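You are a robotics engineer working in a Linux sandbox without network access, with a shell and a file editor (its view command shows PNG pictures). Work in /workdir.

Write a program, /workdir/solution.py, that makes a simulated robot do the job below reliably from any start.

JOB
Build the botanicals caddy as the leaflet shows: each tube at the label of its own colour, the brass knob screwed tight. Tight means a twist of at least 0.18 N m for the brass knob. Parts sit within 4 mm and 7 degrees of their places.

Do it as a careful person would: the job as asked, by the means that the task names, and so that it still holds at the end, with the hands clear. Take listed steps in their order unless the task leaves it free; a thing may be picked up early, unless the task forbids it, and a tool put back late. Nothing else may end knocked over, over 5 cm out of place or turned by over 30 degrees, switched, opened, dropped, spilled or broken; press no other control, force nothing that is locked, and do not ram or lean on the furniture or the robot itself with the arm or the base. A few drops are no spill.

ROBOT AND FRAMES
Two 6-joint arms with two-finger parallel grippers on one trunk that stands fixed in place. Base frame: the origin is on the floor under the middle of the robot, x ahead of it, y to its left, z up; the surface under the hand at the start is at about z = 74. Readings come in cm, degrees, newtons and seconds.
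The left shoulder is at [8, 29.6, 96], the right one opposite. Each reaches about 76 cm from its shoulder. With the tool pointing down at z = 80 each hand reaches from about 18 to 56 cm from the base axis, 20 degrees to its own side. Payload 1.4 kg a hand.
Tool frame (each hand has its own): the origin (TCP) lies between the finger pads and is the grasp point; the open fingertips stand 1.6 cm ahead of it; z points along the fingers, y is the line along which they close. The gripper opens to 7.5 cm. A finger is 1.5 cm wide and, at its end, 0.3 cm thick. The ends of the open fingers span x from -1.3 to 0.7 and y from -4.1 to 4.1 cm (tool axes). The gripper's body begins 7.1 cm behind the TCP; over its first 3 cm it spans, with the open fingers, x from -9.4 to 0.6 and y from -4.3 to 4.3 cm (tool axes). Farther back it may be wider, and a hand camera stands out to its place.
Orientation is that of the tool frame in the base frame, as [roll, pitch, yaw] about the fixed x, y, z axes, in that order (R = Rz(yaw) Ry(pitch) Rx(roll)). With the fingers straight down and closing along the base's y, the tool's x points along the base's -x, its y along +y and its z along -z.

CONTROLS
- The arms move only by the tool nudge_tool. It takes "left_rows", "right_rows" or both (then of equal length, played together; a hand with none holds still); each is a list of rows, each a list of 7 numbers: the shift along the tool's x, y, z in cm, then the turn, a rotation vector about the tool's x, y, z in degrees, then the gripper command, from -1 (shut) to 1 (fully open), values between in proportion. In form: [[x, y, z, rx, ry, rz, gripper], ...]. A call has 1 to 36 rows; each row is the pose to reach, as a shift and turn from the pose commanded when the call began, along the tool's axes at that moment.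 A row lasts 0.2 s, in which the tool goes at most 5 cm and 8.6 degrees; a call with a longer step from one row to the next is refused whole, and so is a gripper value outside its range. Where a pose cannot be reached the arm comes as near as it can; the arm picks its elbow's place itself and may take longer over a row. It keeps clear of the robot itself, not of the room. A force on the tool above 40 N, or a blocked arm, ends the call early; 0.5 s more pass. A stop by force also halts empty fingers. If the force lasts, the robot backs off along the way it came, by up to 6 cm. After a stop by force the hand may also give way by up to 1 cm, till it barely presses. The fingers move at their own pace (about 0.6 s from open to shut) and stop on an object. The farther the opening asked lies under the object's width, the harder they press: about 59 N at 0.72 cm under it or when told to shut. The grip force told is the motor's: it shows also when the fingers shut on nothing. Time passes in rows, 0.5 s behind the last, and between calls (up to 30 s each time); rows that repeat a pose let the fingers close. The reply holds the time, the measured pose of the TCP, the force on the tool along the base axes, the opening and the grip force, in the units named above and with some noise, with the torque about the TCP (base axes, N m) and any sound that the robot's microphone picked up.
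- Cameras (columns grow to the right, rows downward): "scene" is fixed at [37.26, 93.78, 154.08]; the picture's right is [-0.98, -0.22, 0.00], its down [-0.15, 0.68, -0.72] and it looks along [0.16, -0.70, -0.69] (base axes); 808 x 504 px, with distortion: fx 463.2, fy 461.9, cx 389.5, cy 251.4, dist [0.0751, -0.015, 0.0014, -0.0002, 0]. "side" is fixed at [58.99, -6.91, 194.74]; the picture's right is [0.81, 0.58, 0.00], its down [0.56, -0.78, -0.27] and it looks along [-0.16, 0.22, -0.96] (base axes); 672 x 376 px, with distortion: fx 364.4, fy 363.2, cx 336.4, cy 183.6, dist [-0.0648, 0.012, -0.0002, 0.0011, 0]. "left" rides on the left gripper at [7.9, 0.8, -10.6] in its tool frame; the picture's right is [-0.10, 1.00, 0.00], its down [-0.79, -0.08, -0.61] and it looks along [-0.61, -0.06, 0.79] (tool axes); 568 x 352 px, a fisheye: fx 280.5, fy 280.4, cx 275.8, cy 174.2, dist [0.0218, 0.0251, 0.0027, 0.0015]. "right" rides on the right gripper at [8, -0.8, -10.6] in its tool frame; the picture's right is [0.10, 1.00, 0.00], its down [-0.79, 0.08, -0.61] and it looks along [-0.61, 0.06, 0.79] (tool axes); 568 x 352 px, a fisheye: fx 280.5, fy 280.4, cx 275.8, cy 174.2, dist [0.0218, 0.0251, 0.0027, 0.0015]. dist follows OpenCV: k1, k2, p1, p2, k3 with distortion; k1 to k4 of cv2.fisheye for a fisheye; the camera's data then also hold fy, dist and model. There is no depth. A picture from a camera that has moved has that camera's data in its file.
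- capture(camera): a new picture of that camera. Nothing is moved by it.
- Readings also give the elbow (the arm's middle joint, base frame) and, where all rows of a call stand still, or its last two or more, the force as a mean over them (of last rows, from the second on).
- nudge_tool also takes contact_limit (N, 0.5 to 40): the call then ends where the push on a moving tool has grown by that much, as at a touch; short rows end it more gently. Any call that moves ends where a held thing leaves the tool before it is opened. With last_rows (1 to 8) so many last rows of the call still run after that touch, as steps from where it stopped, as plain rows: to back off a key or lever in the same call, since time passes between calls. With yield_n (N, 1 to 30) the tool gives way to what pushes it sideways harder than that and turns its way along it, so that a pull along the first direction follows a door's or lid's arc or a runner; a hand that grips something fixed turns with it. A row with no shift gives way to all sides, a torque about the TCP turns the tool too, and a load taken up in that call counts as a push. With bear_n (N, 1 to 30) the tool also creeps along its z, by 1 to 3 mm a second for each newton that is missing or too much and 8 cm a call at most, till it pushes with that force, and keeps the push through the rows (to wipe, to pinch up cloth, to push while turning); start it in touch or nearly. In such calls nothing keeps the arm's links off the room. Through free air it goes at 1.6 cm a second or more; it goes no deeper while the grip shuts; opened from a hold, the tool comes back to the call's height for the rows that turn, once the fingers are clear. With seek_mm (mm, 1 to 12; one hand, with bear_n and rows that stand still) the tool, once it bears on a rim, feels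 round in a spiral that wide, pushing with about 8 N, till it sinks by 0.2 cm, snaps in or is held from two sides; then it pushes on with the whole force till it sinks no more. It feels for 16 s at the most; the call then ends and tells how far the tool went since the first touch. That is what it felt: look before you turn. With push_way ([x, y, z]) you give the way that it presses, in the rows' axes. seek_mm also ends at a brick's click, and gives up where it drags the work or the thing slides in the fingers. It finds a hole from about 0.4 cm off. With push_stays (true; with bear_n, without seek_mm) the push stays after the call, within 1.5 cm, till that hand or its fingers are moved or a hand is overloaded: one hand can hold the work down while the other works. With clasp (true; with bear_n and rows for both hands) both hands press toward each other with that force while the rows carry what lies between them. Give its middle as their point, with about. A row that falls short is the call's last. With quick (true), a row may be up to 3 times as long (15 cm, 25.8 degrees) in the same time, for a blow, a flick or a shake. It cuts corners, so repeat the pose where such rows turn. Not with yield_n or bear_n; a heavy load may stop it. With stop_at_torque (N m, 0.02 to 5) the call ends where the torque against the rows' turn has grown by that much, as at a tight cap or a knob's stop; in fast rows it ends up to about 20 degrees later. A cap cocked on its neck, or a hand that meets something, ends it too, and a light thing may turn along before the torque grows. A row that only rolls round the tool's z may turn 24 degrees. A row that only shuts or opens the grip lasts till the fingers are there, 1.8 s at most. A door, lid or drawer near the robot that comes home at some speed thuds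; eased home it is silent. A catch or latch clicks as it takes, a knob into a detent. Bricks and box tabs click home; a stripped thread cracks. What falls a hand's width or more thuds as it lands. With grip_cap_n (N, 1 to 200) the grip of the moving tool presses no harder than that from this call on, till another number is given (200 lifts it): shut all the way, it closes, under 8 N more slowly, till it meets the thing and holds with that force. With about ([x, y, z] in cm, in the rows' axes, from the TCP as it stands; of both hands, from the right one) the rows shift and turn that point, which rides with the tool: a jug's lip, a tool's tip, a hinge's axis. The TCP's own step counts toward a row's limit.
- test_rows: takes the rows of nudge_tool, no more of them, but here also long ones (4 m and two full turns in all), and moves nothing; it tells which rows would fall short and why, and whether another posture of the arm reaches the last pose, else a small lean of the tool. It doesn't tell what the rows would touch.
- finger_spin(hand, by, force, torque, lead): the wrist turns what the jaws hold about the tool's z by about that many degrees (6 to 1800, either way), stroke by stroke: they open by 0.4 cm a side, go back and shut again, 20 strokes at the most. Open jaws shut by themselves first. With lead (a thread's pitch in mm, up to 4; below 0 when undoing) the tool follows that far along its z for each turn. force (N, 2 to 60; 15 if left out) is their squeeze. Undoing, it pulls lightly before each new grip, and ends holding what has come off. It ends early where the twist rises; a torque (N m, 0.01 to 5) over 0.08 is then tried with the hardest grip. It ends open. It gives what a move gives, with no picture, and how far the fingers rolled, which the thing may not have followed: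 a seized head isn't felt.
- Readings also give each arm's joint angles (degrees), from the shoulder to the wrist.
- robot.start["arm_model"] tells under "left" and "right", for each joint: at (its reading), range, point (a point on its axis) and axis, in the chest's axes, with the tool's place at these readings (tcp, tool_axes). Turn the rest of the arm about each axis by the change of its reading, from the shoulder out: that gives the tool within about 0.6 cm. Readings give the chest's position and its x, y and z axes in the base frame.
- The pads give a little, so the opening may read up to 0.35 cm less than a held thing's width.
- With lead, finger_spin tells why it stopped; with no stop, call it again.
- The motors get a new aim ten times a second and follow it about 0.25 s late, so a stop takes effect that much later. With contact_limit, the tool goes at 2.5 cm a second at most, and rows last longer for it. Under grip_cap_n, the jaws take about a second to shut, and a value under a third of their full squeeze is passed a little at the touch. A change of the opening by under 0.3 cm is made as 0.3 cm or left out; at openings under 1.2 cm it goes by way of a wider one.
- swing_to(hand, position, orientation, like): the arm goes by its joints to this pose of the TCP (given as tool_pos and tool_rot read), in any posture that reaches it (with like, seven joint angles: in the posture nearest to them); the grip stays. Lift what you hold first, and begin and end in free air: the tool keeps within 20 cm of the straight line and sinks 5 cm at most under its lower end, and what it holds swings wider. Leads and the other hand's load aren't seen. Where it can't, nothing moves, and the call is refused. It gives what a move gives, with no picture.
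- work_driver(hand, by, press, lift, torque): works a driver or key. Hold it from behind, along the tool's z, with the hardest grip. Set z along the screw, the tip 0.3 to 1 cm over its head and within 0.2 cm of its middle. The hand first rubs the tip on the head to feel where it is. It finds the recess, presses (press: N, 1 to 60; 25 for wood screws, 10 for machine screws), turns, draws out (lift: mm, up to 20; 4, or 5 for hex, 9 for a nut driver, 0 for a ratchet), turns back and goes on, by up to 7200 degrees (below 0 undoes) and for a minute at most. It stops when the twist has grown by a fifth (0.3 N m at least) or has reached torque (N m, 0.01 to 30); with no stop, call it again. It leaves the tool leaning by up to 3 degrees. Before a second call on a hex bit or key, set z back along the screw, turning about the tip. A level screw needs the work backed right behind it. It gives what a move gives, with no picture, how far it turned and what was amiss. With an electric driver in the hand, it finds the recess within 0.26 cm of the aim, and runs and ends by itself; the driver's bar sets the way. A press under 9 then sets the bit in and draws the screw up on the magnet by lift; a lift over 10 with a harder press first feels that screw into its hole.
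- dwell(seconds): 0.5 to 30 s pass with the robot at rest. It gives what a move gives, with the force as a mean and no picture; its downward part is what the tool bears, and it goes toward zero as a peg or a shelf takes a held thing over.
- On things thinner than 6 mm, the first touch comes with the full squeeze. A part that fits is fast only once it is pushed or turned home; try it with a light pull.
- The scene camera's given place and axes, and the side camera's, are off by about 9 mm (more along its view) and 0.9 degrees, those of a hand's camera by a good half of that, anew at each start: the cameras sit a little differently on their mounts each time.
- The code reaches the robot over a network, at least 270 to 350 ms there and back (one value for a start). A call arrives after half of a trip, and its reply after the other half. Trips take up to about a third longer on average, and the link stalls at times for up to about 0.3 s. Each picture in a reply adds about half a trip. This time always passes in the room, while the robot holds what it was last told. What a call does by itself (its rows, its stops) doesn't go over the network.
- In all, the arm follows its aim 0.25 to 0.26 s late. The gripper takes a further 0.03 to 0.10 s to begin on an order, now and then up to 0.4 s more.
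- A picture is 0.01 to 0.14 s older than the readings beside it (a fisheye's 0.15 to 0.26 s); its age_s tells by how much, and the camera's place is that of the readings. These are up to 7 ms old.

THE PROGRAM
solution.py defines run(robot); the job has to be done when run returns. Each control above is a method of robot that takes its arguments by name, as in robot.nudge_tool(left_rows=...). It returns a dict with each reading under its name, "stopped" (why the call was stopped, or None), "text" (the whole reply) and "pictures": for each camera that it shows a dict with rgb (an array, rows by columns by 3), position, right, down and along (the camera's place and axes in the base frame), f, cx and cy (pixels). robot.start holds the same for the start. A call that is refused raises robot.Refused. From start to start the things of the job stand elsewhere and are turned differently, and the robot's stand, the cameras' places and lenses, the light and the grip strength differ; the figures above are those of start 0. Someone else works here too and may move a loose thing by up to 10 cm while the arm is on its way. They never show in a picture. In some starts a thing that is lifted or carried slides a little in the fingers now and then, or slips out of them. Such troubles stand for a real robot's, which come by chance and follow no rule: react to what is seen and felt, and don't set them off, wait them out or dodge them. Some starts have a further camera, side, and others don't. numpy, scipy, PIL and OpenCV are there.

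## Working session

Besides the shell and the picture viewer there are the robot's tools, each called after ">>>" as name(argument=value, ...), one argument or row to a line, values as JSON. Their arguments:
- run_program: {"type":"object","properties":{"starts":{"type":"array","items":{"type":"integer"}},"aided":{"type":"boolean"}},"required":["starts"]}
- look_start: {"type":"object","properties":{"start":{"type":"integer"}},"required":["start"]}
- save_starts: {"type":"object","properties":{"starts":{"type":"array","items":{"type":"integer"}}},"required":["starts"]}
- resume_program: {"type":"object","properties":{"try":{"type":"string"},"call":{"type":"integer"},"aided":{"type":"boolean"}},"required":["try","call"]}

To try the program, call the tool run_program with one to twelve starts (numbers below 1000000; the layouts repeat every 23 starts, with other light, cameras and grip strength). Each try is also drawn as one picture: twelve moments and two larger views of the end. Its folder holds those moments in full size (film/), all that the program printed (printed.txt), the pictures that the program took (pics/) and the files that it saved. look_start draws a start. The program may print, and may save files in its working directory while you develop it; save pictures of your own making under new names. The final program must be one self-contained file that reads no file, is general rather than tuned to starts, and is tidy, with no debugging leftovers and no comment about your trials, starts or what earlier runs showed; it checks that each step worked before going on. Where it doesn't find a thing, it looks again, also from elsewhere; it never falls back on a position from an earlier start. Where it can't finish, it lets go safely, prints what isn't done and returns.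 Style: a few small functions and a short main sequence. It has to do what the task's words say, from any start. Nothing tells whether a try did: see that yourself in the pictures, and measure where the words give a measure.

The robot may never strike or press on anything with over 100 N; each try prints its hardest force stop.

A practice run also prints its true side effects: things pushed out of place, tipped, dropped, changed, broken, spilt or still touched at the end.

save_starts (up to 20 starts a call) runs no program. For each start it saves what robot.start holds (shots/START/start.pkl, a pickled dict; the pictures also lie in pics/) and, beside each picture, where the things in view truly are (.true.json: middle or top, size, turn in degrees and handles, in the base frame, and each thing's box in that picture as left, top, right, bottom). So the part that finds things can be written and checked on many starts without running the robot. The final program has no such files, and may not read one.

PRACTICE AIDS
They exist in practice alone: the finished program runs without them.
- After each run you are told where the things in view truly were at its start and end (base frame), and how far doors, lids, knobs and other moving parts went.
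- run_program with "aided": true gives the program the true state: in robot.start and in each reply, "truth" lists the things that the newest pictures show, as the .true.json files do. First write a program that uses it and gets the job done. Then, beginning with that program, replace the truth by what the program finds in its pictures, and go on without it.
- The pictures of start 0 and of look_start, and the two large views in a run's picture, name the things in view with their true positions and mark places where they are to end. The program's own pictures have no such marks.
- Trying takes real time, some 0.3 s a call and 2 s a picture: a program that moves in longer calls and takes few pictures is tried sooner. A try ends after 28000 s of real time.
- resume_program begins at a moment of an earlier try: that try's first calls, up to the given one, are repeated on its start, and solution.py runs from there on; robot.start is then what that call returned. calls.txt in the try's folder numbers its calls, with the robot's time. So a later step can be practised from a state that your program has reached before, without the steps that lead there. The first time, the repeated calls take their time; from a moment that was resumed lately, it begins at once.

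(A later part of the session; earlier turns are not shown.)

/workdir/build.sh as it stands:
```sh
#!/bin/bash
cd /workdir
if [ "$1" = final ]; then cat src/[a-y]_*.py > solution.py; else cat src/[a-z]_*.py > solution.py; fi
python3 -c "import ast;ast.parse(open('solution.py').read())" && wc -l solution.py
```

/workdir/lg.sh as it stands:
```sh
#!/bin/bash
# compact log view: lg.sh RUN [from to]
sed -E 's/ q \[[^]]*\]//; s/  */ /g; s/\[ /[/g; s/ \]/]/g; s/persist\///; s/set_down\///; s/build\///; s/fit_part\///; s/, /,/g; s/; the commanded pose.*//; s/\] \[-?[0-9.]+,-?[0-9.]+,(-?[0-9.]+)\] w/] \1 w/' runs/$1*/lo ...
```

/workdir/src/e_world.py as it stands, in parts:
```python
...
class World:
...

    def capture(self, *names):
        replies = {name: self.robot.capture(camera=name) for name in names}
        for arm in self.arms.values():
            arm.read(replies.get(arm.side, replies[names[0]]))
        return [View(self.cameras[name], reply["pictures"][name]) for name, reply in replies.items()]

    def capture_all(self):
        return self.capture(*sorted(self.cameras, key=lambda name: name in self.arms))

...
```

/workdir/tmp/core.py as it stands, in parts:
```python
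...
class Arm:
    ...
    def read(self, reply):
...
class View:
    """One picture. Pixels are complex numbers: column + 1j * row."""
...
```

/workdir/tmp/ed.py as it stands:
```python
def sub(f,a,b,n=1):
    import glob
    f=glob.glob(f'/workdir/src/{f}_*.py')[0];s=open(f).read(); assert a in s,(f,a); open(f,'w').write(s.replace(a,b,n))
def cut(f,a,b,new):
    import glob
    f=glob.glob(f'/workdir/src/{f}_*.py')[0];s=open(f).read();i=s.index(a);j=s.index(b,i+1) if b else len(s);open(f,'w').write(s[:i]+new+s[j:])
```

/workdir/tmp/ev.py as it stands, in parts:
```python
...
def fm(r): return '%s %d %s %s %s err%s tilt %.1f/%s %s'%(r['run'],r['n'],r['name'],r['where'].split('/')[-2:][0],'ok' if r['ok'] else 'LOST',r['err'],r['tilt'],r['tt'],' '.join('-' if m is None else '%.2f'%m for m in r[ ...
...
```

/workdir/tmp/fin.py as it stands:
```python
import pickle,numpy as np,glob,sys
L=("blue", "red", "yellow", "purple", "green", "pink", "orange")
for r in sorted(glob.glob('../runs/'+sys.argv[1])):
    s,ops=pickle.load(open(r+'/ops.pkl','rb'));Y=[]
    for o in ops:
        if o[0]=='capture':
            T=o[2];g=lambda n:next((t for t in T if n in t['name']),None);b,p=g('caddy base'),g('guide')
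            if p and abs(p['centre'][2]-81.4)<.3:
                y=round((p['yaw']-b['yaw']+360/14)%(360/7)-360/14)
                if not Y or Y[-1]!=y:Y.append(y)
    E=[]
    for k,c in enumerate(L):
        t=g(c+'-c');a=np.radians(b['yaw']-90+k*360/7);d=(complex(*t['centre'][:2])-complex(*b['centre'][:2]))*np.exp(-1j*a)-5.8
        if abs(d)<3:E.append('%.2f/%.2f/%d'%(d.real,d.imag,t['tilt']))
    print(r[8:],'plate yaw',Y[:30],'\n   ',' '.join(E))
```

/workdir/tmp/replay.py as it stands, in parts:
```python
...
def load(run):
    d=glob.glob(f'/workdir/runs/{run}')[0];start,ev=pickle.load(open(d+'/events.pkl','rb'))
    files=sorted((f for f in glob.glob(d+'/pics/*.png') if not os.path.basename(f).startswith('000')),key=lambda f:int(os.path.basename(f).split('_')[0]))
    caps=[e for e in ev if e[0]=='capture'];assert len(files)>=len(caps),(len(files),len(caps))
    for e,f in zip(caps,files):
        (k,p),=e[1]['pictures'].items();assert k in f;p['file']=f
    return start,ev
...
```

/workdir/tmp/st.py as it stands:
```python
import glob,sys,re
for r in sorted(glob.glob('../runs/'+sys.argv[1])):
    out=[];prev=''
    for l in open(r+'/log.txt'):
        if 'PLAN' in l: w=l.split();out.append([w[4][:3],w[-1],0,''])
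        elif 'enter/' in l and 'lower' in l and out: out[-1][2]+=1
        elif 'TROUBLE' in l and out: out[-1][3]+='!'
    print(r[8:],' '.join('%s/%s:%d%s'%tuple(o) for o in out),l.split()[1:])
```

View /workdir/tmp/a.png

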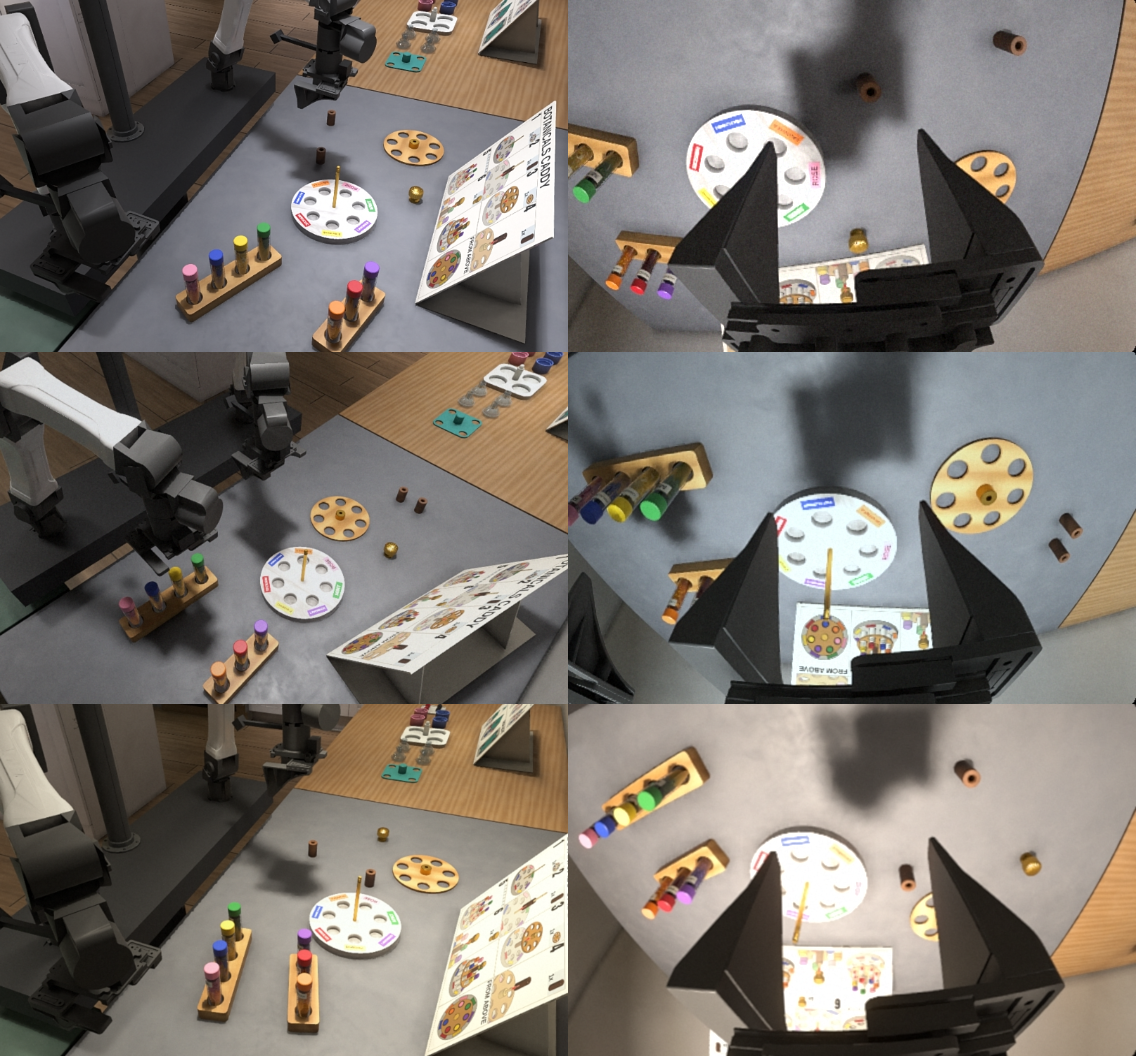

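```bash
cd /workdir; ./lg.sh 012_start109 236 292 | cut -c1-150; cd tmp; python3 - <<'E'
import pickle
from ev import *
R=pickle.load(open('last.pkl','rb'))
for r in R:
    if r['run']=='109' and 215<r['n']<300: print(fm(r))
E
```

```text
 236 472.1 r let_go/move 7 [58.9 -11.6 88.3] miss [0.17 0.02 0.44] F [-1.1,-0.3,-1.2] -0.01 w 3.58
 238 472.1 track base ok 0 61 49 0 62 0 at [61.6 -6.31 81.11] tilt 0.0 | err [-0.4 -0.21 0.01] tt 0 yawerr 0.2
 238 472.1 track purple tube ok 0 57 39 0 57 0 at [59.21 -11.57 80.18] tilt 0.6 | err [-0.09 -0.06 0.07] tt 0
 238 472.1 PLAN right blue tube cost 2.2 tilt 45
 239 479.8 r pick_up/travel 19 [37.6 -21.8 90.5] miss [-0.04 -0.07 -0.13] F [1.0,0.0,1.9] 0.03 w 4.78
 240 479.8 track blue tube ok 72 73 at [39.89 -21.62 79.86] tilt 0.2 | err [-0.11 0.19 0.04] tt 0
 241 482.7 r pick_up/move 7 [39.4 -21.7 86.2] miss [-0.02 -0. 0.01] F [-0.3,0.2,2.7] -0.04 w 4.78
 242 482.7 track blue tube ok 63 64 at [39.89 -21.63 79.88] tilt 0.2 | err [-0.12 0.17 0.06] tt 0
 243 485.5 r pick_up/move 6 [39.4 -21.8 84.7] miss [0.03 -0.05 0.03] F [-1.0,-0.1,1.6] -0.03 w 4.78
 244 486.8 r pick_up/take/grip 1 [39.4 -21.8 84.7] F [-1.3,-0.7,2.6] -0.02 w 2.52
 245 489.4 r pick_up/move 9 [39.5 -21.8 87.9] miss [0.1 0.01 0.25] F [-0.6,0.0,-2.7] 0.0 w 2.52
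 246 495.3 r travel 25 [61.2 -1.1 100.1] miss [-0.08 -0.04 0.1] F [-4.0,-2.1,-1.7] -0.03 w 2.5
 248 495.3 track base ok 0 0 44 0 0 44 at [62.05 -6.98 81.11] tilt 0.0 | err [0.05 -0.88 0.01] tt 0 yawerr -0.0
 248 495.3 track blue tube ok 45 48 54 41 67 40 at [62.09 -0.67 95.41] tilt 6.1 | err [-0.46 0.91 0.] tt 6
 249 500.9 r enter/lower/move 16 [61.3 -1. 91.7] miss [-0.12 -0.06 -0.19] F [0.0,0.6,2.1] 0.02 w 2.5
 251 500.9 track base ok 42 0 41 0 62 0 at [62.03 -6.94 81.11] tilt 0.0 | err [0.03 -0.84 0.01] tt 0 yawerr -0.0
 251 500.9 track blue tube ok 47 61 58 0 63 41 at [61.66 -0.88 86.87] tilt 0.3 | err [-0.47 0.96 0.06] tt 1
 252 504.3 r enter/lower/move 4 [61.4 -1.2 90.9] miss [-0.15 0.07 -0.36] F [-3.2,-1.9,-0.6] 0.02 w 2.5
 253 505.5 r enter/trim 2 [61.5 -1.2 90.9] miss [-0.03 0.01 -0.03] F [-2.6,-0.5,0.2] 0.01 w 2.5
 254 506.8 r enter/trim 2 [61.7 -1.2 90.9] miss [0.14 0.04 -0.04] F [2.6,1.5,1.7] 0.06 w 2.5
 255 508.1 r enter/trim 2 [61.7 -1.2 90.9] miss [0.1 0.04 0.04] F [5.2,2.5,3.2] 0.0 w 2.5
 256 509.3 r enter/trim 2 [61.7 -1.3 90.8] miss [0.06 0.04 0.02] F [-2.6,-1.8,-1.1] 0.01 w 2.5
 257 512.0 r enter/lower/move 9 [61.8 -1.2 90.7] miss [0.27 0.01 1.21] F [6.2,3.3,3.3] -0.04 w 2.5
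 259 512.0 track base ok 38 0 41 0 41 0 at [61.93 -6.81 81.11] tilt 0.0 | err [-0.07 -0.71 0.01] tt 0 yawerr -2.4
 259 512.0 track blue tube ok 45 64 60 45 66 41 at [62.3 -1.04 85.9] tilt 1.3 | err [-0.42 0.87 -0.01] tt 1
 260 515.8 r enter/lower/move 6 [61.4 -1.4 93.] miss [-0.06 -0.07 0.25] F [-5.3,-2.3,-1.5] 0.03 w 2.5
 261 517.5 r enter/lower/move 4 [61.7 -1.6 91.4] miss [-0.05 -0.18 -0.44] F [-2.4,-0.9,-0.6] 0.06 w 2.5
 263 517.5 track base ok 37 0 42 0 58 0 at [62.03 -6.98 81.11] tilt 0.0 | err [0.03 -0.88 0.01] tt 0 yawerr -0.5
 263 517.5 track blue tube ok 43 58 57 39 58 34 at [62.12 -1.53 86.62] tilt 0.6 | err [-0.5 0.95 0.01] tt 1
 264 521.0 r enter/lower/move 4 [61.7 -1.5 90.9] miss [0.11 -0.04 -0.28] F [6.0,2.5,1.5] -0.02 w 2.5
 265 522.2 r enter/trim 2 [61.6 -1.3 90.9] miss [-0.03 -0.01 0.01] F [6.8,3.5,1.1] -0.02 w 2.5
 266 524.8 r enter/lower/move 9 [61.8 -1.2 90.7] miss [0.25 0.15 1.18] F [4.7,2.6,2.2] 0.0 w 2.5
 268 524.8 track base ok 39 0 40 0 51 0 at [61.98 -6.93 81.11] tilt 0.0 | err [-0.02 -0.83 0.01] tt 0 yawerr -0.6
 268 524.8 track blue tube ok 46 61 61 37 66 40 at [62.34 -0.97 85.91] tilt 1.4 | err [-0.44 0.97 -0.1] tt 1
 269 528.6 r enter/lower/move 6 [61.4 -1.2 92.9] miss [-0.05 -0.1 0.19] F [-6.2,-3.8,-1.6] 0.03 w 2.5
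 270 530.3 r enter/lower/move 4 [61.4 -1.3 91.5] miss [-0.06 -0. -0.42] F [0.2,0.6,0.6] 0.04 w 2.5
 272 530.3 track base ok 46 0 45 0 60 0 at [61.98 -6.92 81.11] tilt 0.0 | err [-0.02 -0.82 0.01] tt 0 yawerr -0.5
 272 530.3 track blue tube ok 46 58 62 32 61 46 at [61.8 -1.13 86.64] tilt 0.6 | err [-0.38 0.89 -0.07] tt 1
 273 533.8 r enter/lower/move 4 [62.2 -1. 91.9] miss [0.41 0.25 0.65] F [0.9,0.3,0.2] 0.04 w 2.5
 274 535.0 r enter/trim 2 [61.7 -1.4 91.4] miss [-0.17 -0.19 -0.21] F [-2.6,-1.6,-1.7] 0.04 w 2.5
 275 536.3 r enter/trim 2 [61.7 -1.3 91.6] miss [-0.11 -0. 0.04] F [2.1,0.4,-0.6] 0.03 w 2.5
 276 537.5 r enter/trim 2 [61.9 -1.2 91.7] miss [0.13 -0.02 0.05] F [-3.2,-1.4,0.2] 0.01 w 2.5
 277 538.9 r enter/trim 2 [61.7 -1.3 90.9] miss [-0.2 -0.06 -0.74] F [7.6,3.7,2.3] -0.02 w 2.5
 278 541.5 r enter/lower/move 9 [62.1 -1.1 90.7] miss [0.34 0.14 1.23] F [5.0,3.7,1.9] -0.02 w 2.5
 280 541.5 track base ok 43 0 45 0 52 0 at [61.97 -6.88 81.11] tilt 0.0 | err [-0.03 -0.78 0.01] tt 0 yawerr -0.5
 280 541.5 track blue tube ok 50 63 64 49 64 44 at [62.69 -0.84 85.91] tilt 1.6 | err [-0.38 0.94 -0.1] tt 1
 281 545.6 r enter/lower/move 7 [61.6 -1.3 92.8] miss [-0.18 0.02 0.02] F [-8.2,-3.8,-1.9] 0.02 w 2.5
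 282 547.4 r enter/lower/move 4 [61.5 -1.3 91.5] miss [-0.1 0.18 -0.3] F [4.3,2.2,-0.1] 0.04 w 2.5
 284 547.4 track base ok 45 0 45 0 59 0 at [61.97 -6.87 81.11] tilt 0.0 | err [-0.03 -0.77 0.01] tt 0 yawerr -0.5
 284 547.4 track blue tube ok 47 57 57 36 59 48 at [61.94 -1.16 86.7] tilt 0.2 | err [-0.43 0.81 -0.01] tt 1
 285 550.8 r enter/lower/move 4 [61.5 -1.3 91.6] miss [0.2 -0.15 0.28] F [5.3,2.5,1.0] -0.01 w 2.5
 286 552.0 r enter/trim 2 [60.9 -1. 91.3] miss [-0.44 0.16 -0.26] F [5.7,3.0,0.6] 0.01 w 2.5
 287 553.2 r enter/trim 2 [61.2 -1.1 91.4] miss [-0.05 -0.05 -0.06] F [-0.8,-0.2,-1.1] 0.01 w 2.5
 288 554.5 r enter/trim 2 [61.3 -1.1 91.5] miss [0.09 0. 0.13] F [1.4,1.5,-0.9] 0.02 w 2.5
 289 555.8 r enter/trim 2 [61.2 -1.2 91.4] miss [-0.07 -0.07 -0.11] F [8.1,5.0,1.9] 0.0 w 2.5
 290 559.0 r enter/lower/move 12 [61.2 -0.8 89.5] miss [-0.08 0.33 -0.14] F [0.0,0.1,1.2] -0.03 w 2.5
 292 559.0 track base ok 47 0 48 0 63 0 at [61.52 -6.06 81.11] tilt 0.0 | err [-0.48 0.04 0.01] tt 0 yawerr -0.7
 292 559.0 track blue tube ok 44 57 53 0 65 0 at [61.63 -0.53 84.66] tilt 0.5 | err [0.11 0.03 -0.05] tt 1
109 217 base enter ok err[-0.41 -0.26  0.01] tilt 0.0/0 0.63 0.66 0.64 0.65 0.69 0.61
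109 217 purple tube enter ok err[-0.11  0.03 -0.04] tilt 0.3/1 0.55 0.63 0.58 0.62 0.64 0.54
109 225 base enter ok err[-0.37 -0.24  0.01] tilt 0.0/0 0.29 0.63 0.54 0.00 0.64 0.00
109 225 purple tube enter ok err[-0.07  0.02  0.03] tilt 0.1/1 0.37 0.65 0.55 0.58 0.62 0.00
109 233 base enter ok err[-0.36 -0.22  0.01] tilt 0.0/0 0.00 0.68 0.52 0.00 0.68 0.00
109 233 purple tube enter ok err[-0.12 -0.01 -0.03] tilt 0.0/1 0.00 0.63 0.00 0.62 0.62 0.00
109 238 base set_down ok err[-0.38 -0.2   0.02] tilt 0.0/0 0.00 0.61 0.51 0.00 0.61 0.00
109 238 purple tube set_down ok err[-0.1  -0.06  0.07] tilt 0.6/0 0.00 0.56 0.37 0.00 0.57 0.00
109 240 blue tube pick_up ok err[-0.12  0.17  0.04] tilt 0.2/0 0.73 0.73
109 242 blue tube pick_up ok err[-0.13  0.16  0.06] tilt 0.2/0 0.63 0.65
109 248 base set_down ok err[ 0.1  -1.25  0.01] tilt 0.0/0 0.00 0.00 0.44 0.00 0.00 0.44
109 248 blue tube set_down ok err[-0.5   1.27 -0.  ] tilt 6.2/6 0.45 0.46 0.54 0.39 0.66 0.42
109 251 base enter ok err[ 0.09 -1.27  0.01] tilt 0.0/0 0.43 0.00 0.42 0.00 0.62 0.00
109 251 blue tube enter ok err[-0.52  1.4   0.05] tilt 0.2/1 0.47 0.61 0.57 0.00 0.63 0.40
109 259 base enter ok err[-0.01 -0.72  0.01] tilt 0.0/0 0.33 0.00 0.39 0.00 0.50 0.00
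109 259 blue tube enter ok err[-0.48  0.89 -0.02] tilt 1.4/1 0.44 0.63 0.57 0.42 0.66 0.43
109 263 base enter ok err[ 0.1  -1.31  0.01] tilt 0.0/0 0.39 0.00 0.44 0.00 0.59 0.00
109 263 blue tube enter ok err[-0.56  1.39  0.  ] tilt 0.6/1 0.44 0.57 0.54 0.48 0.62 0.40
109 268 base enter ok err[-0.32 -0.    0.01] tilt 0.0/0 0.38 0.00 0.38 0.00 0.55 0.00
109 268 blue tube enter ok err[-0.12  0.14 -0.11] tilt 1.5/1 0.45 0.62 0.61 0.35 0.65 0.36
109 272 base enter ok err[ 0.07 -1.27  0.01] tilt 0.0/0 0.00 0.58 0.43 0.00 0.58 0.00
109 272 blue tube enter ok err[-0.46  1.34 -0.07] tilt 0.5/1 0.47 0.57 0.59 0.32 0.60 0.45
109 280 base enter ok err[ 0.08 -1.27  0.01] tilt 0.0/0 0.42 0.00 0.43 0.00 0.57 0.00
109 280 blue tube enter ok err[-0.48  1.42 -0.1 ] tilt 1.7/1 0.50 0.61 0.61 0.50 0.63 0.44
109 284 base enter ok err[ 0.08 -1.29  0.01] tilt 0.0/0 0.44 0.00 0.43 0.00 0.56 0.00
109 284 blue tube enter ok err[-0.52  1.33  0.  ] tilt 0.2/1 0.48 0.57 0.57 0.35 0.62 0.42
109 292 base enter ok err[-0.33 -0.17  0.01] tilt 0.0/0 0.47 0.00 0.47 0.00 0.57 0.00
109 292 blue tube enter ok err[ 0.01  0.19 -0.01] tilt 0.4/1 0.39 0.57 0.46 0.00 0.66 0.00
```

```bash
cd /workdir; ./build.sh
```

```text
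1353 solution.py
```

>>> run_program(
  starts=[101,102,114,109],
  aided=true,
)

```text
start 101: the program ran to its end; ended at 10 s after 6 calls; force stops 0; side effects: none; picture: runs/014_start101/film.png
truly, at the start (base frame, cm): marble caddy base middle [55.3, 5.0, 81.1], turned 75.0 degrees; walnut sleeve middle [40.7, 33.9, 76.1], turned 117.0 degrees; walnut sleeve middle [49.7, 50.5, 76.1], turned 41.0 degrees; bamboo guide plate middle [57.8, 29.1, 75.2], turned 81.0 degrees; blue-capped pea flower tube middle [37.6, -25.0, 79.8], turned -106.0 degrees; red-capped hibiscus tube middle [62.1, -20.4, 79.8], turned -83.0 degrees; yellow-capped chamomile tube middle [36.7, -19.5, 79.8], turned -88.0 degrees; purple-capped lavender tube middle [59.9, -15.3, 79.8], turned -65.0 degrees; green-capped mint tube middle [35.8, -13.9, 79.8], turned -70.0 degrees; pink-capped rose tube middle [38.4, -30.5, 79.8], turned -61.0 degrees; orange-capped calendula tube middle [64.3, -25.6, 79.8], turned -38.0 degrees; brass knob middle [55.0, 42.8, 75.8], turned -167.0 degrees; bamboo tube holder middle [37.1, -22.2, 75.3], turned -81.0 degrees; bamboo tube holder middle [62.1, -20.4, 75.3], turned -67.0 degrees
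truly, at the end (base frame, cm): marble caddy base middle [55.3, 5.0, 81.1], turned 75.0 degrees; walnut sleeve middle [40.7, 33.9, 76.1], turned 117.0 degrees; walnut sleeve middle [49.7, 50.5, 76.1], turned 41.0 degrees; bamboo guide plate middle [57.8, 29.1, 75.2], turned 81.0 degrees; blue-capped pea flower tube middle [37.6, -25.0, 79.8], turned -106.0 degrees; red-capped hibiscus tube middle [62.1, -20.4, 79.8], turned -83.0 degrees; yellow-capped chamomile tube middle [36.7, -19.5, 79.8], turned -88.0 degrees; purple-capped lavender tube middle [59.9, -15.3, 79.8], turned -65.0 degrees; green-capped mint tube middle [35.8, -13.9, 79.8], turned -70.0 degrees; pink-capped rose tube middle [38.4, -30.5, 79.8], turned -61.0 degrees; orange-capped calendula tube middle [64.3, -25.6, 79.8], turned -38.0 degrees; brass knob middle [55.0, 42.8, 75.8], turned -167.0 degrees; bamboo tube holder middle [37.1, -22.2, 75.3], turned -81.0 degrees; bamboo tube holder middle [62.1, -20.4, 75.3], turned -67.0 degrees
elf.side + "_tool_pos"])
                  ~~~~~^^^^^^^^^^^^^^^^^^^^^^^^^
KeyError: 'left_tool_pos'

start 102: the program ran to its end; ended at 11 s after 6 calls; force stops 0; side effects: none; picture: runs/014_start102/film.png
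truly, at the start (base frame, cm): marble caddy base middle [63.0, -3.4, 81.1], turned -179.0 degrees; walnut sleeve middle [33.0, 34.0, 76.1], turned -118.0 degrees; walnut sleeve middle [52.1, 41.4, 76.1], turned 126.0 degrees; bamboo guide plate middle [51.5, 21.8, 75.2], turned -103.0 degrees; blue-capped pea flower tube middle [36.6, -22.4, 79.8], turned -96.0 degrees; red-capped hibiscus tube middle [59.6, -24.1, 79.8], turned -139.0 degrees; yellow-capped chamomile tube middle [34.8, -17.1, 79.8], turned -78.0 degrees; purple-capped lavender tube middle [62.7, -19.4, 79.8], turned -121.0 degrees; green-capped mint tube middle [33.0, -11.8, 79.8], turned -60.0 degrees; pink-capped rose tube middle [38.4, -27.7, 79.8], turned -51.0 degrees; orange-capped calendula tube middle [56.5, -28.7, 79.8], turned -94.0 degrees; brass knob middle [68.2, 20.8, 75.8], turned -75.0 degrees; bamboo tube holder middle [35.7, -19.7, 75.3], turned -71.0 degrees; bamboo tube holder middle [59.6, -24.1, 75.3], turned -123.0 degrees
truly, at the end (base frame, cm): marble caddy base middle [63.0, -3.4, 81.1], turned -179.0 degrees; walnut sleeve middle [33.0, 34.0, 76.1], turned -118.0 degrees; walnut sleeve middle [52.1, 41.4, 76.1], turned 126.0 degrees; bamboo guide plate middle [51.5, 21.8, 75.2], turned -103.0 degrees; blue-capped pea flower tube middle [36.6, -22.4, 79.8], turned -96.0 degrees; red-capped hibiscus tube middle [59.6, -24.1, 79.8], turned -139.0 degrees; yellow-capped chamomile tube middle [34.8, -17.1, 79.8], turned -78.0 degrees; purple-capped lavender tube middle [62.7, -19.4, 79.8], turned -121.0 degrees; green-capped mint tube middle [33.0, -11.8, 79.8], turned -60.0 degrees; pink-capped rose tube middle [38.4, -27.7, 79.8], turned -51.0 degrees; orange-capped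 calendula tube middle [56.5, -28.7, 79.8], turned -94.0 degrees; brass knob middle [68.2, 20.8, 75.8], turned -75.0 degrees; bamboo tube holder middle [35.7, -19.7, 75.3], turned -71.0 degrees; bamboo tube holder middle [59.6, -24.1, 75.3], turned -123.0 degrees
elf.side + "_tool_pos"])
                  ~~~~~^^^^^^^^^^^^^^^^^^^^^^^^^
KeyError: 'left_tool_pos'

start 114: the program ran to its end; ended at 11 s after 6 calls; force stops 0; side effects: none; picture: runs/014_start114/film.png
truly, at the start (base frame, cm): marble caddy base middle [53.7, -5.3, 81.1], turned -87.0 degrees; walnut sleeve middle [27.2, 24.4, 76.1], turned -1.0 degrees; walnut sleeve middle [50.2, 32.4, 76.1], turned -131.0 degrees; bamboo guide plate middle [52.0, 17.2, 75.2], turned -103.0 degrees; blue-capped pea flower tube middle [35.1, -24.3, 79.8], turned -102.0 degrees; red-capped hibiscus tube middle [47.1, -33.4, 79.8], turned -94.0 degrees; yellow-capped chamomile tube middle [33.8, -18.9, 79.8], turned -84.0 degrees; purple-capped lavender tube middle [45.9, -27.9, 79.8], turned -76.0 degrees; green-capped mint tube middle [32.5, -13.4, 79.8], turned -66.0 degrees; pink-capped rose tube middle [36.4, -29.8, 79.8], turned -57.0 degrees; orange-capped calendula tube middle [48.3, -38.9, 79.8], turned -49.0 degrees; brass knob middle [37.3, 28.1, 75.8], turned 58.0 degrees; bamboo tube holder middle [34.5, -21.6, 75.3], turned -77.0 degrees; bamboo tube holder middle [47.1, -33.4, 75.3], turned -78.0 degrees
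truly, at the end (base frame, cm): marble caddy base middle [53.7, -5.3, 81.1], turned -87.0 degrees; walnut sleeve middle [27.2, 24.4, 76.1], turned -1.0 degrees; walnut sleeve middle [50.2, 32.4, 76.1], turned -131.0 degrees; bamboo guide plate middle [52.0, 17.2, 75.2], turned -103.0 degrees; blue-capped pea flower tube middle [35.1, -24.3, 79.8], turned -102.0 degrees; red-capped hibiscus tube middle [47.1, -33.4, 79.8], turned -94.0 degrees; yellow-capped chamomile tube middle [33.8, -18.9, 79.8], turned -84.0 degrees; purple-capped lavender tube middle [45.9, -27.9, 79.8], turned -76.0 degrees; green-capped mint tube middle [32.5, -13.4, 79.8], turned -66.0 degrees; pink-capped rose tube middle [36.4, -29.8, 79.8], turned -57.0 degrees; orange-capped calendula tube middle [48.3, -38.9, 79.8], turned -49.0 degrees; brass knob middle [37.3, 28.1, 75.8], turned 58.0 degrees; bamboo tube holder middle [34.5, -21.6, 75.3], turned -77.0 degrees; bamboo tube holder middle [47.1, -33.4, 75.3], turned -78.0 degrees
elf.side + "_tool_pos"])
                  ~~~~~^^^^^^^^^^^^^^^^^^^^^^^^^
KeyError: 'left_tool_pos'

start 109: the program ran to its end; ended at 11 s after 6 calls; force stops 0; side effects: none; picture: runs/014_start109/film.png
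truly, at the start (base frame, cm): marble caddy base middle [62.0, -6.1, 81.1], turned -179.0 degrees; walnut sleeve middle [53.1, 30.5, 76.1], turned 71.0 degrees; walnut sleeve middle [39.6, 24.3, 76.1], turned 114.0 degrees; bamboo guide plate middle [55.0, 17.2, 75.2], turned -82.0 degrees; blue-capped pea flower tube middle [40.4, -21.6, 79.8], turned -127.0 degrees; red-capped hibiscus tube middle [55.6, -29.3, 79.8], turned -127.0 degrees; yellow-capped chamomile tube middle [41.6, -16.1, 79.8], turned -109.0 degrees; purple-capped lavender tube middle [57.6, -24.0, 79.8], turned -109.0 degrees; green-capped mint tube middle [42.8, -10.7, 79.8], turned -91.0 degrees; pink-capped rose tube middle [39.3, -27.1, 79.8], turned -82.0 degrees; orange-capped calendula tube middle [53.6, -34.5, 79.8], turned -82.0 degrees; brass knob middle [72.8, 24.9, 75.8], turned 124.0 degrees; bamboo tube holder middle [41.0, -18.9, 75.3], turned -102.0 degrees; bamboo valve holder middle [-7.0, -63.7, 75.1], turned 180.0 degrees
truly, at the end (base frame, cm): marble caddy base middle [62.0, -6.1, 81.1], turned -179.0 degrees; walnut sleeve middle [53.1, 30.5, 76.1], turned 71.0 degrees; walnut sleeve middle [39.6, 24.3, 76.1], turned 114.0 degrees; bamboo guide plate middle [55.0, 17.2, 75.2], turned -82.0 degrees; blue-capped pea flower tube middle [40.4, -21.6, 79.8], turned -127.0 degrees; red-capped hibiscus tube middle [55.6, -29.3, 79.8], turned -127.0 degrees; yellow-capped chamomile tube middle [41.6, -16.1, 79.8], turned -109.0 degrees; purple-capped lavender tube middle [57.6, -24.0, 79.8], turned -109.0 degrees; green-capped mint tube middle [42.8, -10.7, 79.8], turned -91.0 degrees; pink-capped rose tube middle [39.3, -27.1, 79.8], turned -82.0 degrees; orange-capped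 calendula tube middle [53.6, -34.5, 79.8], turned -82.0 degrees; brass knob middle [72.8, 24.9, 75.8], turned 124.0 degrees; bamboo tube holder middle [41.0, -18.9, 75.3], turned -102.0 degrees; bamboo tube holder middle [55.6, -29.3, 75.3], turned -111.0 degrees
elf.side + "_tool_pos"])
                  ~~~~~^^^^^^^^^^^^^^^^^^^^^^^^^
KeyError: 'left_tool_pos'
```

```bash
cd /workdir/tmp; python3 - <<'E'
from ev import *
start,ops=pickle.load(open('/workdir/runs/012_start109/ops.pkl','rb'))
np.set_printoptions(precision=4)
for o in ops:
    if o[0]=='capture' and 150<o[3]<300:
        for k,l in o[1]:
            if k=='left': print(o[3],l['position'],l['right'],l.get('age_s'))
E
```

```text
153 [51.69 22.37 97.75] [0.9548 0.2708 0.1227] 0.208
161 [51.7  22.37 97.71] [0.9549 0.2707 0.1222] 0.207
168 [51.7  22.37 97.7 ] [0.955  0.2705 0.1218] 0.192
173 [51.7  22.37 97.69] [0.955  0.2705 0.1215] 0.184
183 [51.71 22.38 97.66] [0.9552 0.2702 0.1207] 0.182
186 [51.72 22.39 97.66] [0.9552 0.2702 0.1204] 0.194
194 [51.72 22.39 97.65] [0.9553 0.2701 0.12  ] 0.213
199 [51.72 22.39 97.63] [0.9554 0.27   0.1197] 0.196
204 [51.72 22.39 97.63] [0.9554 0.2699 0.1195] 0.185
214 [51.72 22.4  97.6 ] [0.9557 0.2694 0.1191] 0.207
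217 [51.72 22.4  97.6 ] [0.9557 0.2693 0.119 ] 0.209
225 [51.61 22.37 97.38] [0.9564 0.2689 0.1141] 0.188
233 [51.58 22.37 97.35] [0.9565 0.2688 0.1132] 0.202
238 [51.57 22.37 97.35] [0.9566 0.2688 0.1129] 0.183
248 [51.55 22.41 97.35] [0.9567 0.2685 0.1127] 0.212
251 [51.55 22.41 97.35] [0.9566 0.2685 0.1127] 0.202
259 [51.54 22.41 97.35] [0.9566 0.2685 0.1127] 0.2
263 [51.54 22.41 97.35] [0.9567 0.2685 0.1127] 0.193
268 [51.54 22.41 97.36] [0.9566 0.2685 0.1128] 0.201
272 [51.54 22.41 97.36] [0.9566 0.2685 0.1128] 0.206
280 [51.53 22.41 97.36] [0.9566 0.2685 0.113 ] 0.203
284 [51.53 22.41 97.37] [0.9566 0.2685 0.1131] 0.19
292 [51.53 22.41 97.37] [0.9566 0.2685 0.1133] 0.188
```

```bash
cd /workdir/tmp; python3 - <<'E'
from ed import *
s=open('/workdir/src/e_world.py').read()
if 'dwell' not in s:
    cut('e','    def capture(self, *names):','    def capture_all','''    def capture(self, *names):
        """Let the arms settle, read both, and take a picture with each of these cameras."""
        reply = self.robot.dwell(seconds=0.5)
        for arm in self.arms.values():
            arm.read(reply)
        return [View(self.cameras[name], self.robot.capture(camera=name)["pictures"][name]) for name in names]

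''')
E
grep -n -A8 'def capture(' ../src/e_world.py; cd ..; ./build.sh
```

```text
43:    def capture(self, *names):
44-        """Let the arms settle, read both, and take a picture with each of these cameras."""
45-        reply = self.robot.dwell(seconds=0.5)
46-        for arm in self.arms.values():
47-            arm.read(reply)
48-        return [View(self.cameras[name], self.robot.capture(camera=name)["pictures"][name]) for name in names]
49-
50-    def capture_all(self):
51-        return self.capture(*sorted(self.cameras, key=lambda name: name in self.arms))
1354 solution.py
```

>>> run_program(
  starts=[101],
  aided=true,
)

```text
start 101: the program ran to its end; ended at 1132 s after 560 calls; force stops 0; side effects: none; picture: runs/015_start101/film.png
truly, at the start (base frame, cm): marble caddy base middle [55.3, 5.0, 81.1], turned 75.0 degrees; walnut sleeve middle [40.7, 33.9, 76.1], turned 117.0 degrees; walnut sleeve middle [49.7, 50.5, 76.1], turned 41.0 degrees; bamboo guide plate middle [57.8, 29.1, 75.2], turned 81.0 degrees; blue-capped pea flower tube middle [37.6, -25.0, 79.8], turned -106.0 degrees; red-capped hibiscus tube middle [62.1, -20.4, 79.8], turned -83.0 degrees; yellow-capped chamomile tube middle [36.7, -19.5, 79.8], turned -88.0 degrees; purple-capped lavender tube middle [59.9, -15.3, 79.8], turned -65.0 degrees; green-capped mint tube middle [35.8, -13.9, 79.8], turned -70.0 degrees; pink-capped rose tube middle [38.4, -30.5, 79.8], turned -61.0 degrees; orange-capped calendula tube middle [64.3, -25.6, 79.8], turned -38.0 degrees; brass knob middle [55.0, 42.8, 75.8], turned -167.0 degrees; bamboo tube holder middle [37.1, -22.2, 75.3], turned -81.0 degrees; bamboo tube holder middle [62.1, -20.4, 75.3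], turned -67.0 degrees
truly, at the end (base frame, cm): marble caddy base middle [55.4, 5.0, 81.1], turned 75.0 degrees; walnut sleeve middle [55.3, 5.0, 84.7], turned 89.0 degrees; walnut sleeve middle [55.3, 5.0, 78.1], turned 0.0 degrees; bamboo guide plate middle [55.3, 5.0, 81.4], turned 23.0 degrees; blue-capped pea flower tube middle [60.9, 3.4, 80.1], turned -61.0 degrees; red-capped hibiscus tube middle [59.9, 8.5, 80.1], turned -64.0 degrees; yellow-capped chamomile tube middle [55.6, 10.9, 80.1], turned -94.0 degrees; purple-capped lavender tube middle [51.1, 8.8, 80.1], turned -37.0 degrees; green-capped mint tube middle [49.7, 4.0, 80.1], turned -59.0 degrees; pink-capped rose tube middle [52.6, 0.0, 80.1], turned -24.0 degrees; orange-capped calendula tube middle [57.7, -0.2, 80.1], turned -19.0 degrees; brass knob middle [55.3, 5.0, 88.6], turned 134.0 degrees; bamboo tube holder middle [37.0, -22.2, 75.3], turned -81.0 degrees; bamboo tube holder middle [61.9, -20.5, 75.3], turned -67.0 degrees
The caddy is built and its knob is tight.
```

>>> run_program(
  starts=[102,114,109],
  aided=true,
)

```text
start 102: the program ran to its end; ended at 1414 s after 760 calls; force stops 0; side effects: none; picture: runs/016_start102/film.png
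truly, at the start (base frame, cm): marble caddy base middle [63.0, -3.4, 81.1], turned -179.0 degrees; walnut sleeve middle [33.0, 34.0, 76.1], turned -118.0 degrees; walnut sleeve middle [52.1, 41.4, 76.1], turned 126.0 degrees; bamboo guide plate middle [51.5, 21.8, 75.2], turned -103.0 degrees; blue-capped pea flower tube middle [36.6, -22.4, 79.8], turned -96.0 degrees; red-capped hibiscus tube middle [59.6, -24.1, 79.8], turned -139.0 degrees; yellow-capped chamomile tube middle [34.8, -17.1, 79.8], turned -78.0 degrees; purple-capped lavender tube middle [62.7, -19.4, 79.8], turned -121.0 degrees; green-capped mint tube middle [33.0, -11.8, 79.8], turned -60.0 degrees; pink-capped rose tube middle [38.4, -27.7, 79.8], turned -51.0 degrees; orange-capped calendula tube middle [56.5, -28.7, 79.8], turned -94.0 degrees; brass knob middle [68.2, 20.8, 75.8], turned -75.0 degrees; bamboo tube holder middle [35.7, -19.7, 75.3], turned -71.0 degrees; bamboo tube holder middle [59.6, -24.1, 75.3], turned -123.0 degrees
truly, at the end (base frame, cm): marble caddy base middle [63.0, -3.5, 81.1], turned -179.0 degrees; walnut sleeve middle [63.0, -3.5, 84.7], turned 152.0 degrees; bamboo guide plate middle [62.9, -3.5, 81.4], turned -128.0 degrees; blue-capped pea flower tube middle [63.0, 2.3, 80.1], turned -133.0 degrees; red-capped hibiscus tube middle [58.5, 0.1, 80.1], turned -118.0 degrees; yellow-capped chamomile tube middle [57.4, -4.8, 80.1], turned -73.0 degrees; purple-capped lavender tube middle [60.7, -8.7, 80.2], turned -118.0 degrees; green-capped mint tube middle [65.6, -8.7, 80.1], turned -64.0 degrees; pink-capped rose tube middle [68.7, -4.7, 80.1], turned -51.0 degrees; orange-capped calendula tube middle [67.5, 0.2, 80.1], turned -71.0 degrees; brass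 knob middle [63.0, -3.5, 88.6], turned -77.0 degrees; bamboo tube holder middle [35.6, -19.8, 75.3], turned -71.0 degrees; bamboo tube holder middle [59.2, -24.1, 75.3], turned -124.0 degrees
Looking again: the knob doesn't go in.
The caddy is built and its knob is tight.

start 114: the program ran to its end; ended at 1257 s after 602 calls; force stops 0; side effects: none; picture: runs/016_start114/film.png
truly, at the start (base frame, cm): marble caddy base middle [53.7, -5.3, 81.1], turned -87.0 degrees; walnut sleeve middle [27.2, 24.4, 76.1], turned -1.0 degrees; walnut sleeve middle [50.2, 32.4, 76.1], turned -131.0 degrees; bamboo guide plate middle [52.0, 17.2, 75.2], turned -103.0 degrees; blue-capped pea flower tube middle [35.1, -24.3, 79.8], turned -102.0 degrees; red-capped hibiscus tube middle [47.1, -33.4, 79.8], turned -94.0 degrees; yellow-capped chamomile tube middle [33.8, -18.9, 79.8], turned -84.0 degrees; purple-capped lavender tube middle [45.9, -27.9, 79.8], turned -76.0 degrees; green-capped mint tube middle [32.5, -13.4, 79.8], turned -66.0 degrees; pink-capped rose tube middle [36.4, -29.8, 79.8], turned -57.0 degrees; orange-capped calendula tube middle [48.3, -38.9, 79.8], turned -49.0 degrees; brass knob middle [37.3, 28.1, 75.8], turned 58.0 degrees; bamboo tube holder middle [34.5, -21.6, 75.3], turned -77.0 degrees; bamboo tube holder middle [47.1, -33.4, 75.3], turned -78.0 degrees
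truly, at the end (base frame, cm): marble caddy base middle [53.7, -5.3, 81.1], turned -87.0 degrees; walnut sleeve middle [53.7, -5.2, 84.7], turned 37.0 degrees; bamboo guide plate middle [53.7, -5.2, 81.4], turned -138.0 degrees; blue-capped pea flower tube middle [48.0, -5.5, 80.1], turned -80.0 degrees; red-capped hibiscus tube middle [50.5, -10.0, 80.1], turned -73.0 degrees; yellow-capped chamomile tube middle [55.5, -10.8, 80.1], turned -80.0 degrees; purple-capped lavender tube middle [59.1, -7.5, 80.1], turned -35.0 degrees; green-capped mint tube middle [58.8, -2.5, 80.1], turned -61.0 degrees; pink-capped rose tube middle [54.8, 0.5, 80.1], turned -52.0 degrees; orange-capped calendula tube middle [49.8, -1.0, 80.1], turned -28.0 degrees; brass knob middle [53.7, -5.3, 88.6], turned -5.0 degrees; bamboo tube holder middle [34.4, -21.6, 75.3], turned -76.0 degrees; bamboo tube holder middle [47.0, -33.4, 75.3], turned -78.0 degrees
Looking again: the hand doesn't get to the sleeve.
Looking again: the left arm was stopped on its way.
The caddy is built and its knob is tight.

start 109: the program ran to its end; ended at 1264 s after 637 calls; force stops 0; side effects: none; picture: runs/016_start109/film.png
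truly, at the start (base frame, cm): marble caddy base middle [62.0, -6.1, 81.1], turned -179.0 degrees; walnut sleeve middle [53.1, 30.5, 76.1], turned 71.0 degrees; walnut sleeve middle [39.6, 24.3, 76.1], turned 114.0 degrees; bamboo guide plate middle [55.0, 17.2, 75.2], turned -82.0 degrees; blue-capped pea flower tube middle [40.4, -21.6, 79.8], turned -127.0 degrees; red-capped hibiscus tube middle [55.6, -29.3, 79.8], turned -127.0 degrees; yellow-capped chamomile tube middle [41.6, -16.1, 79.8], turned -109.0 degrees; purple-capped lavender tube middle [57.6, -24.0, 79.8], turned -109.0 degrees; green-capped mint tube middle [42.8, -10.7, 79.8], turned -91.0 degrees; pink-capped rose tube middle [39.3, -27.1, 79.8], turned -82.0 degrees; orange-capped calendula tube middle [53.6, -34.5, 79.8], turned -82.0 degrees; brass knob middle [72.8, 24.9, 75.8], turned 124.0 degrees; bamboo tube holder middle [41.0, -18.9, 75.3], turned -102.0 degrees; bamboo valve holder middle [-7.0, -63.7, 75.1], turned 180.0 degrees
truly, at the end (base frame, cm): marble caddy base middle [62.0, -6.1, 81.1], turned -179.0 degrees; walnut sleeve middle [62.0, -6.1, 78.1], turned 39.0 degrees; walnut sleeve middle [62.0, -6.1, 84.7], turned 38.0 degrees; bamboo guide plate middle [62.0, -6.1, 81.4], turned -128.0 degrees; blue-capped pea flower tube middle [61.9, -0.3, 80.1], turned -113.0 degrees; red-capped hibiscus tube middle [57.5, -2.5, 80.1], turned -97.0 degrees; yellow-capped chamomile tube middle [56.5, -7.4, 80.1], turned -94.0 degrees; purple-capped lavender tube middle [59.5, -11.3, 80.1], turned -105.0 degrees; green-capped mint tube middle [64.7, -11.3, 80.1], turned -129.0 degrees; pink-capped rose tube middle [67.8, -7.3, 80.1], turned -68.0 degrees; orange-capped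 calendula tube middle [66.6, -2.3, 80.1], turned -34.0 degrees; brass knob middle [62.0, -6.1, 88.6], turned 80.0 degrees; bamboo tube holder middle [41.0, -18.9, 75.3], turned -101.0 degrees; bamboo tube holder middle [55.4, -29.3, 75.3], turned -112.0 degrees
The caddy is built and its knob is tight.
```

```bash
cd /workdir/tmp; python3 st.py '01[56]*'; python3 fin.py '01[56]*'; grep -h TROUBLE ../runs/01[56]*/log.txt
```

```text
015_start101 sle/50:3 gui/50:3 sle/35:3 red/55:5 blu/50:5 yel/50:5 ora/45:5 pur/45:5 pin/35:5 gre/35:5 kno/35:3 ['1131.7', 'END', 'cpu', '61']
016_start102 sle/55:3 gui/50:3 sle/55:7 ora/60:5 pin/65:5 blu/55:5 gre/50:5 red/45:5 pur/40:5 yel/40:5 kno/55:35! ['1413.9', 'END', 'cpu', '99']
016_start109 sle/55:7 gui/50:3 sle/55:3 ora/55:5 pin/60:5 blu/50:5 gre/45:5 red/40:5 pur/35:5 yel/35:5 kno/50:7 ['1264.1', 'END', 'cpu', '81']
016_start114 sle/50:3 gui/50:3 sle/40:0! sle/40:0! sle/45:3 gre/40:5 pur/45:5 pin/40:5 yel/30:5 ora/35:5 red/35:5 blu/30:5 kno/40:3 ['1257.2', 'END', 'cpu', '96']
015_start101 plate yaw [-3, -2, 1, 0, -1, 0, -1] 
    -0.07/-0.12/0 -0.10/0.14/0 0.10/0.02/0 -0.06/-0.08/0 -0.01/-0.08/0 -0.07/-0.14/0 -0.11/0.03/0
016_start102 plate yaw [1, -3, -1, 1, 0] 
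    -0.00/-0.10/0 -0.04/-0.11/0 -0.05/-0.08/0 -0.11/0.08/0 0.01/-0.02/0 0.02/-0.00/0 0.03/-0.01/0
016_start109 plate yaw [0, 1, 3, 0, 1, 0, 1, 0] 
    0.00/-0.00/0 -0.04/-0.11/0 -0.15/-0.06/0 -0.03/-0.10/0 0.06/0.07/0 0.12/0.02/0 0.17/-0.00/0
016_start114 plate yaw [0, -1, 0, -3, -1, 0, 1, 0] 
    -0.10/-0.10/0 -0.12/0.13/0 -0.02/0.23/0 0.03/0.06/0 0.02/0.01/0 0.10/-0.09/0 0.00/0.06/0
 532  928.0 TROUBLE the knob doesn't go in
 108  219.7 TROUBLE the hand doesn't get to the sleeve
 123  264.1 TROUBLE the left arm was stopped on its way
```

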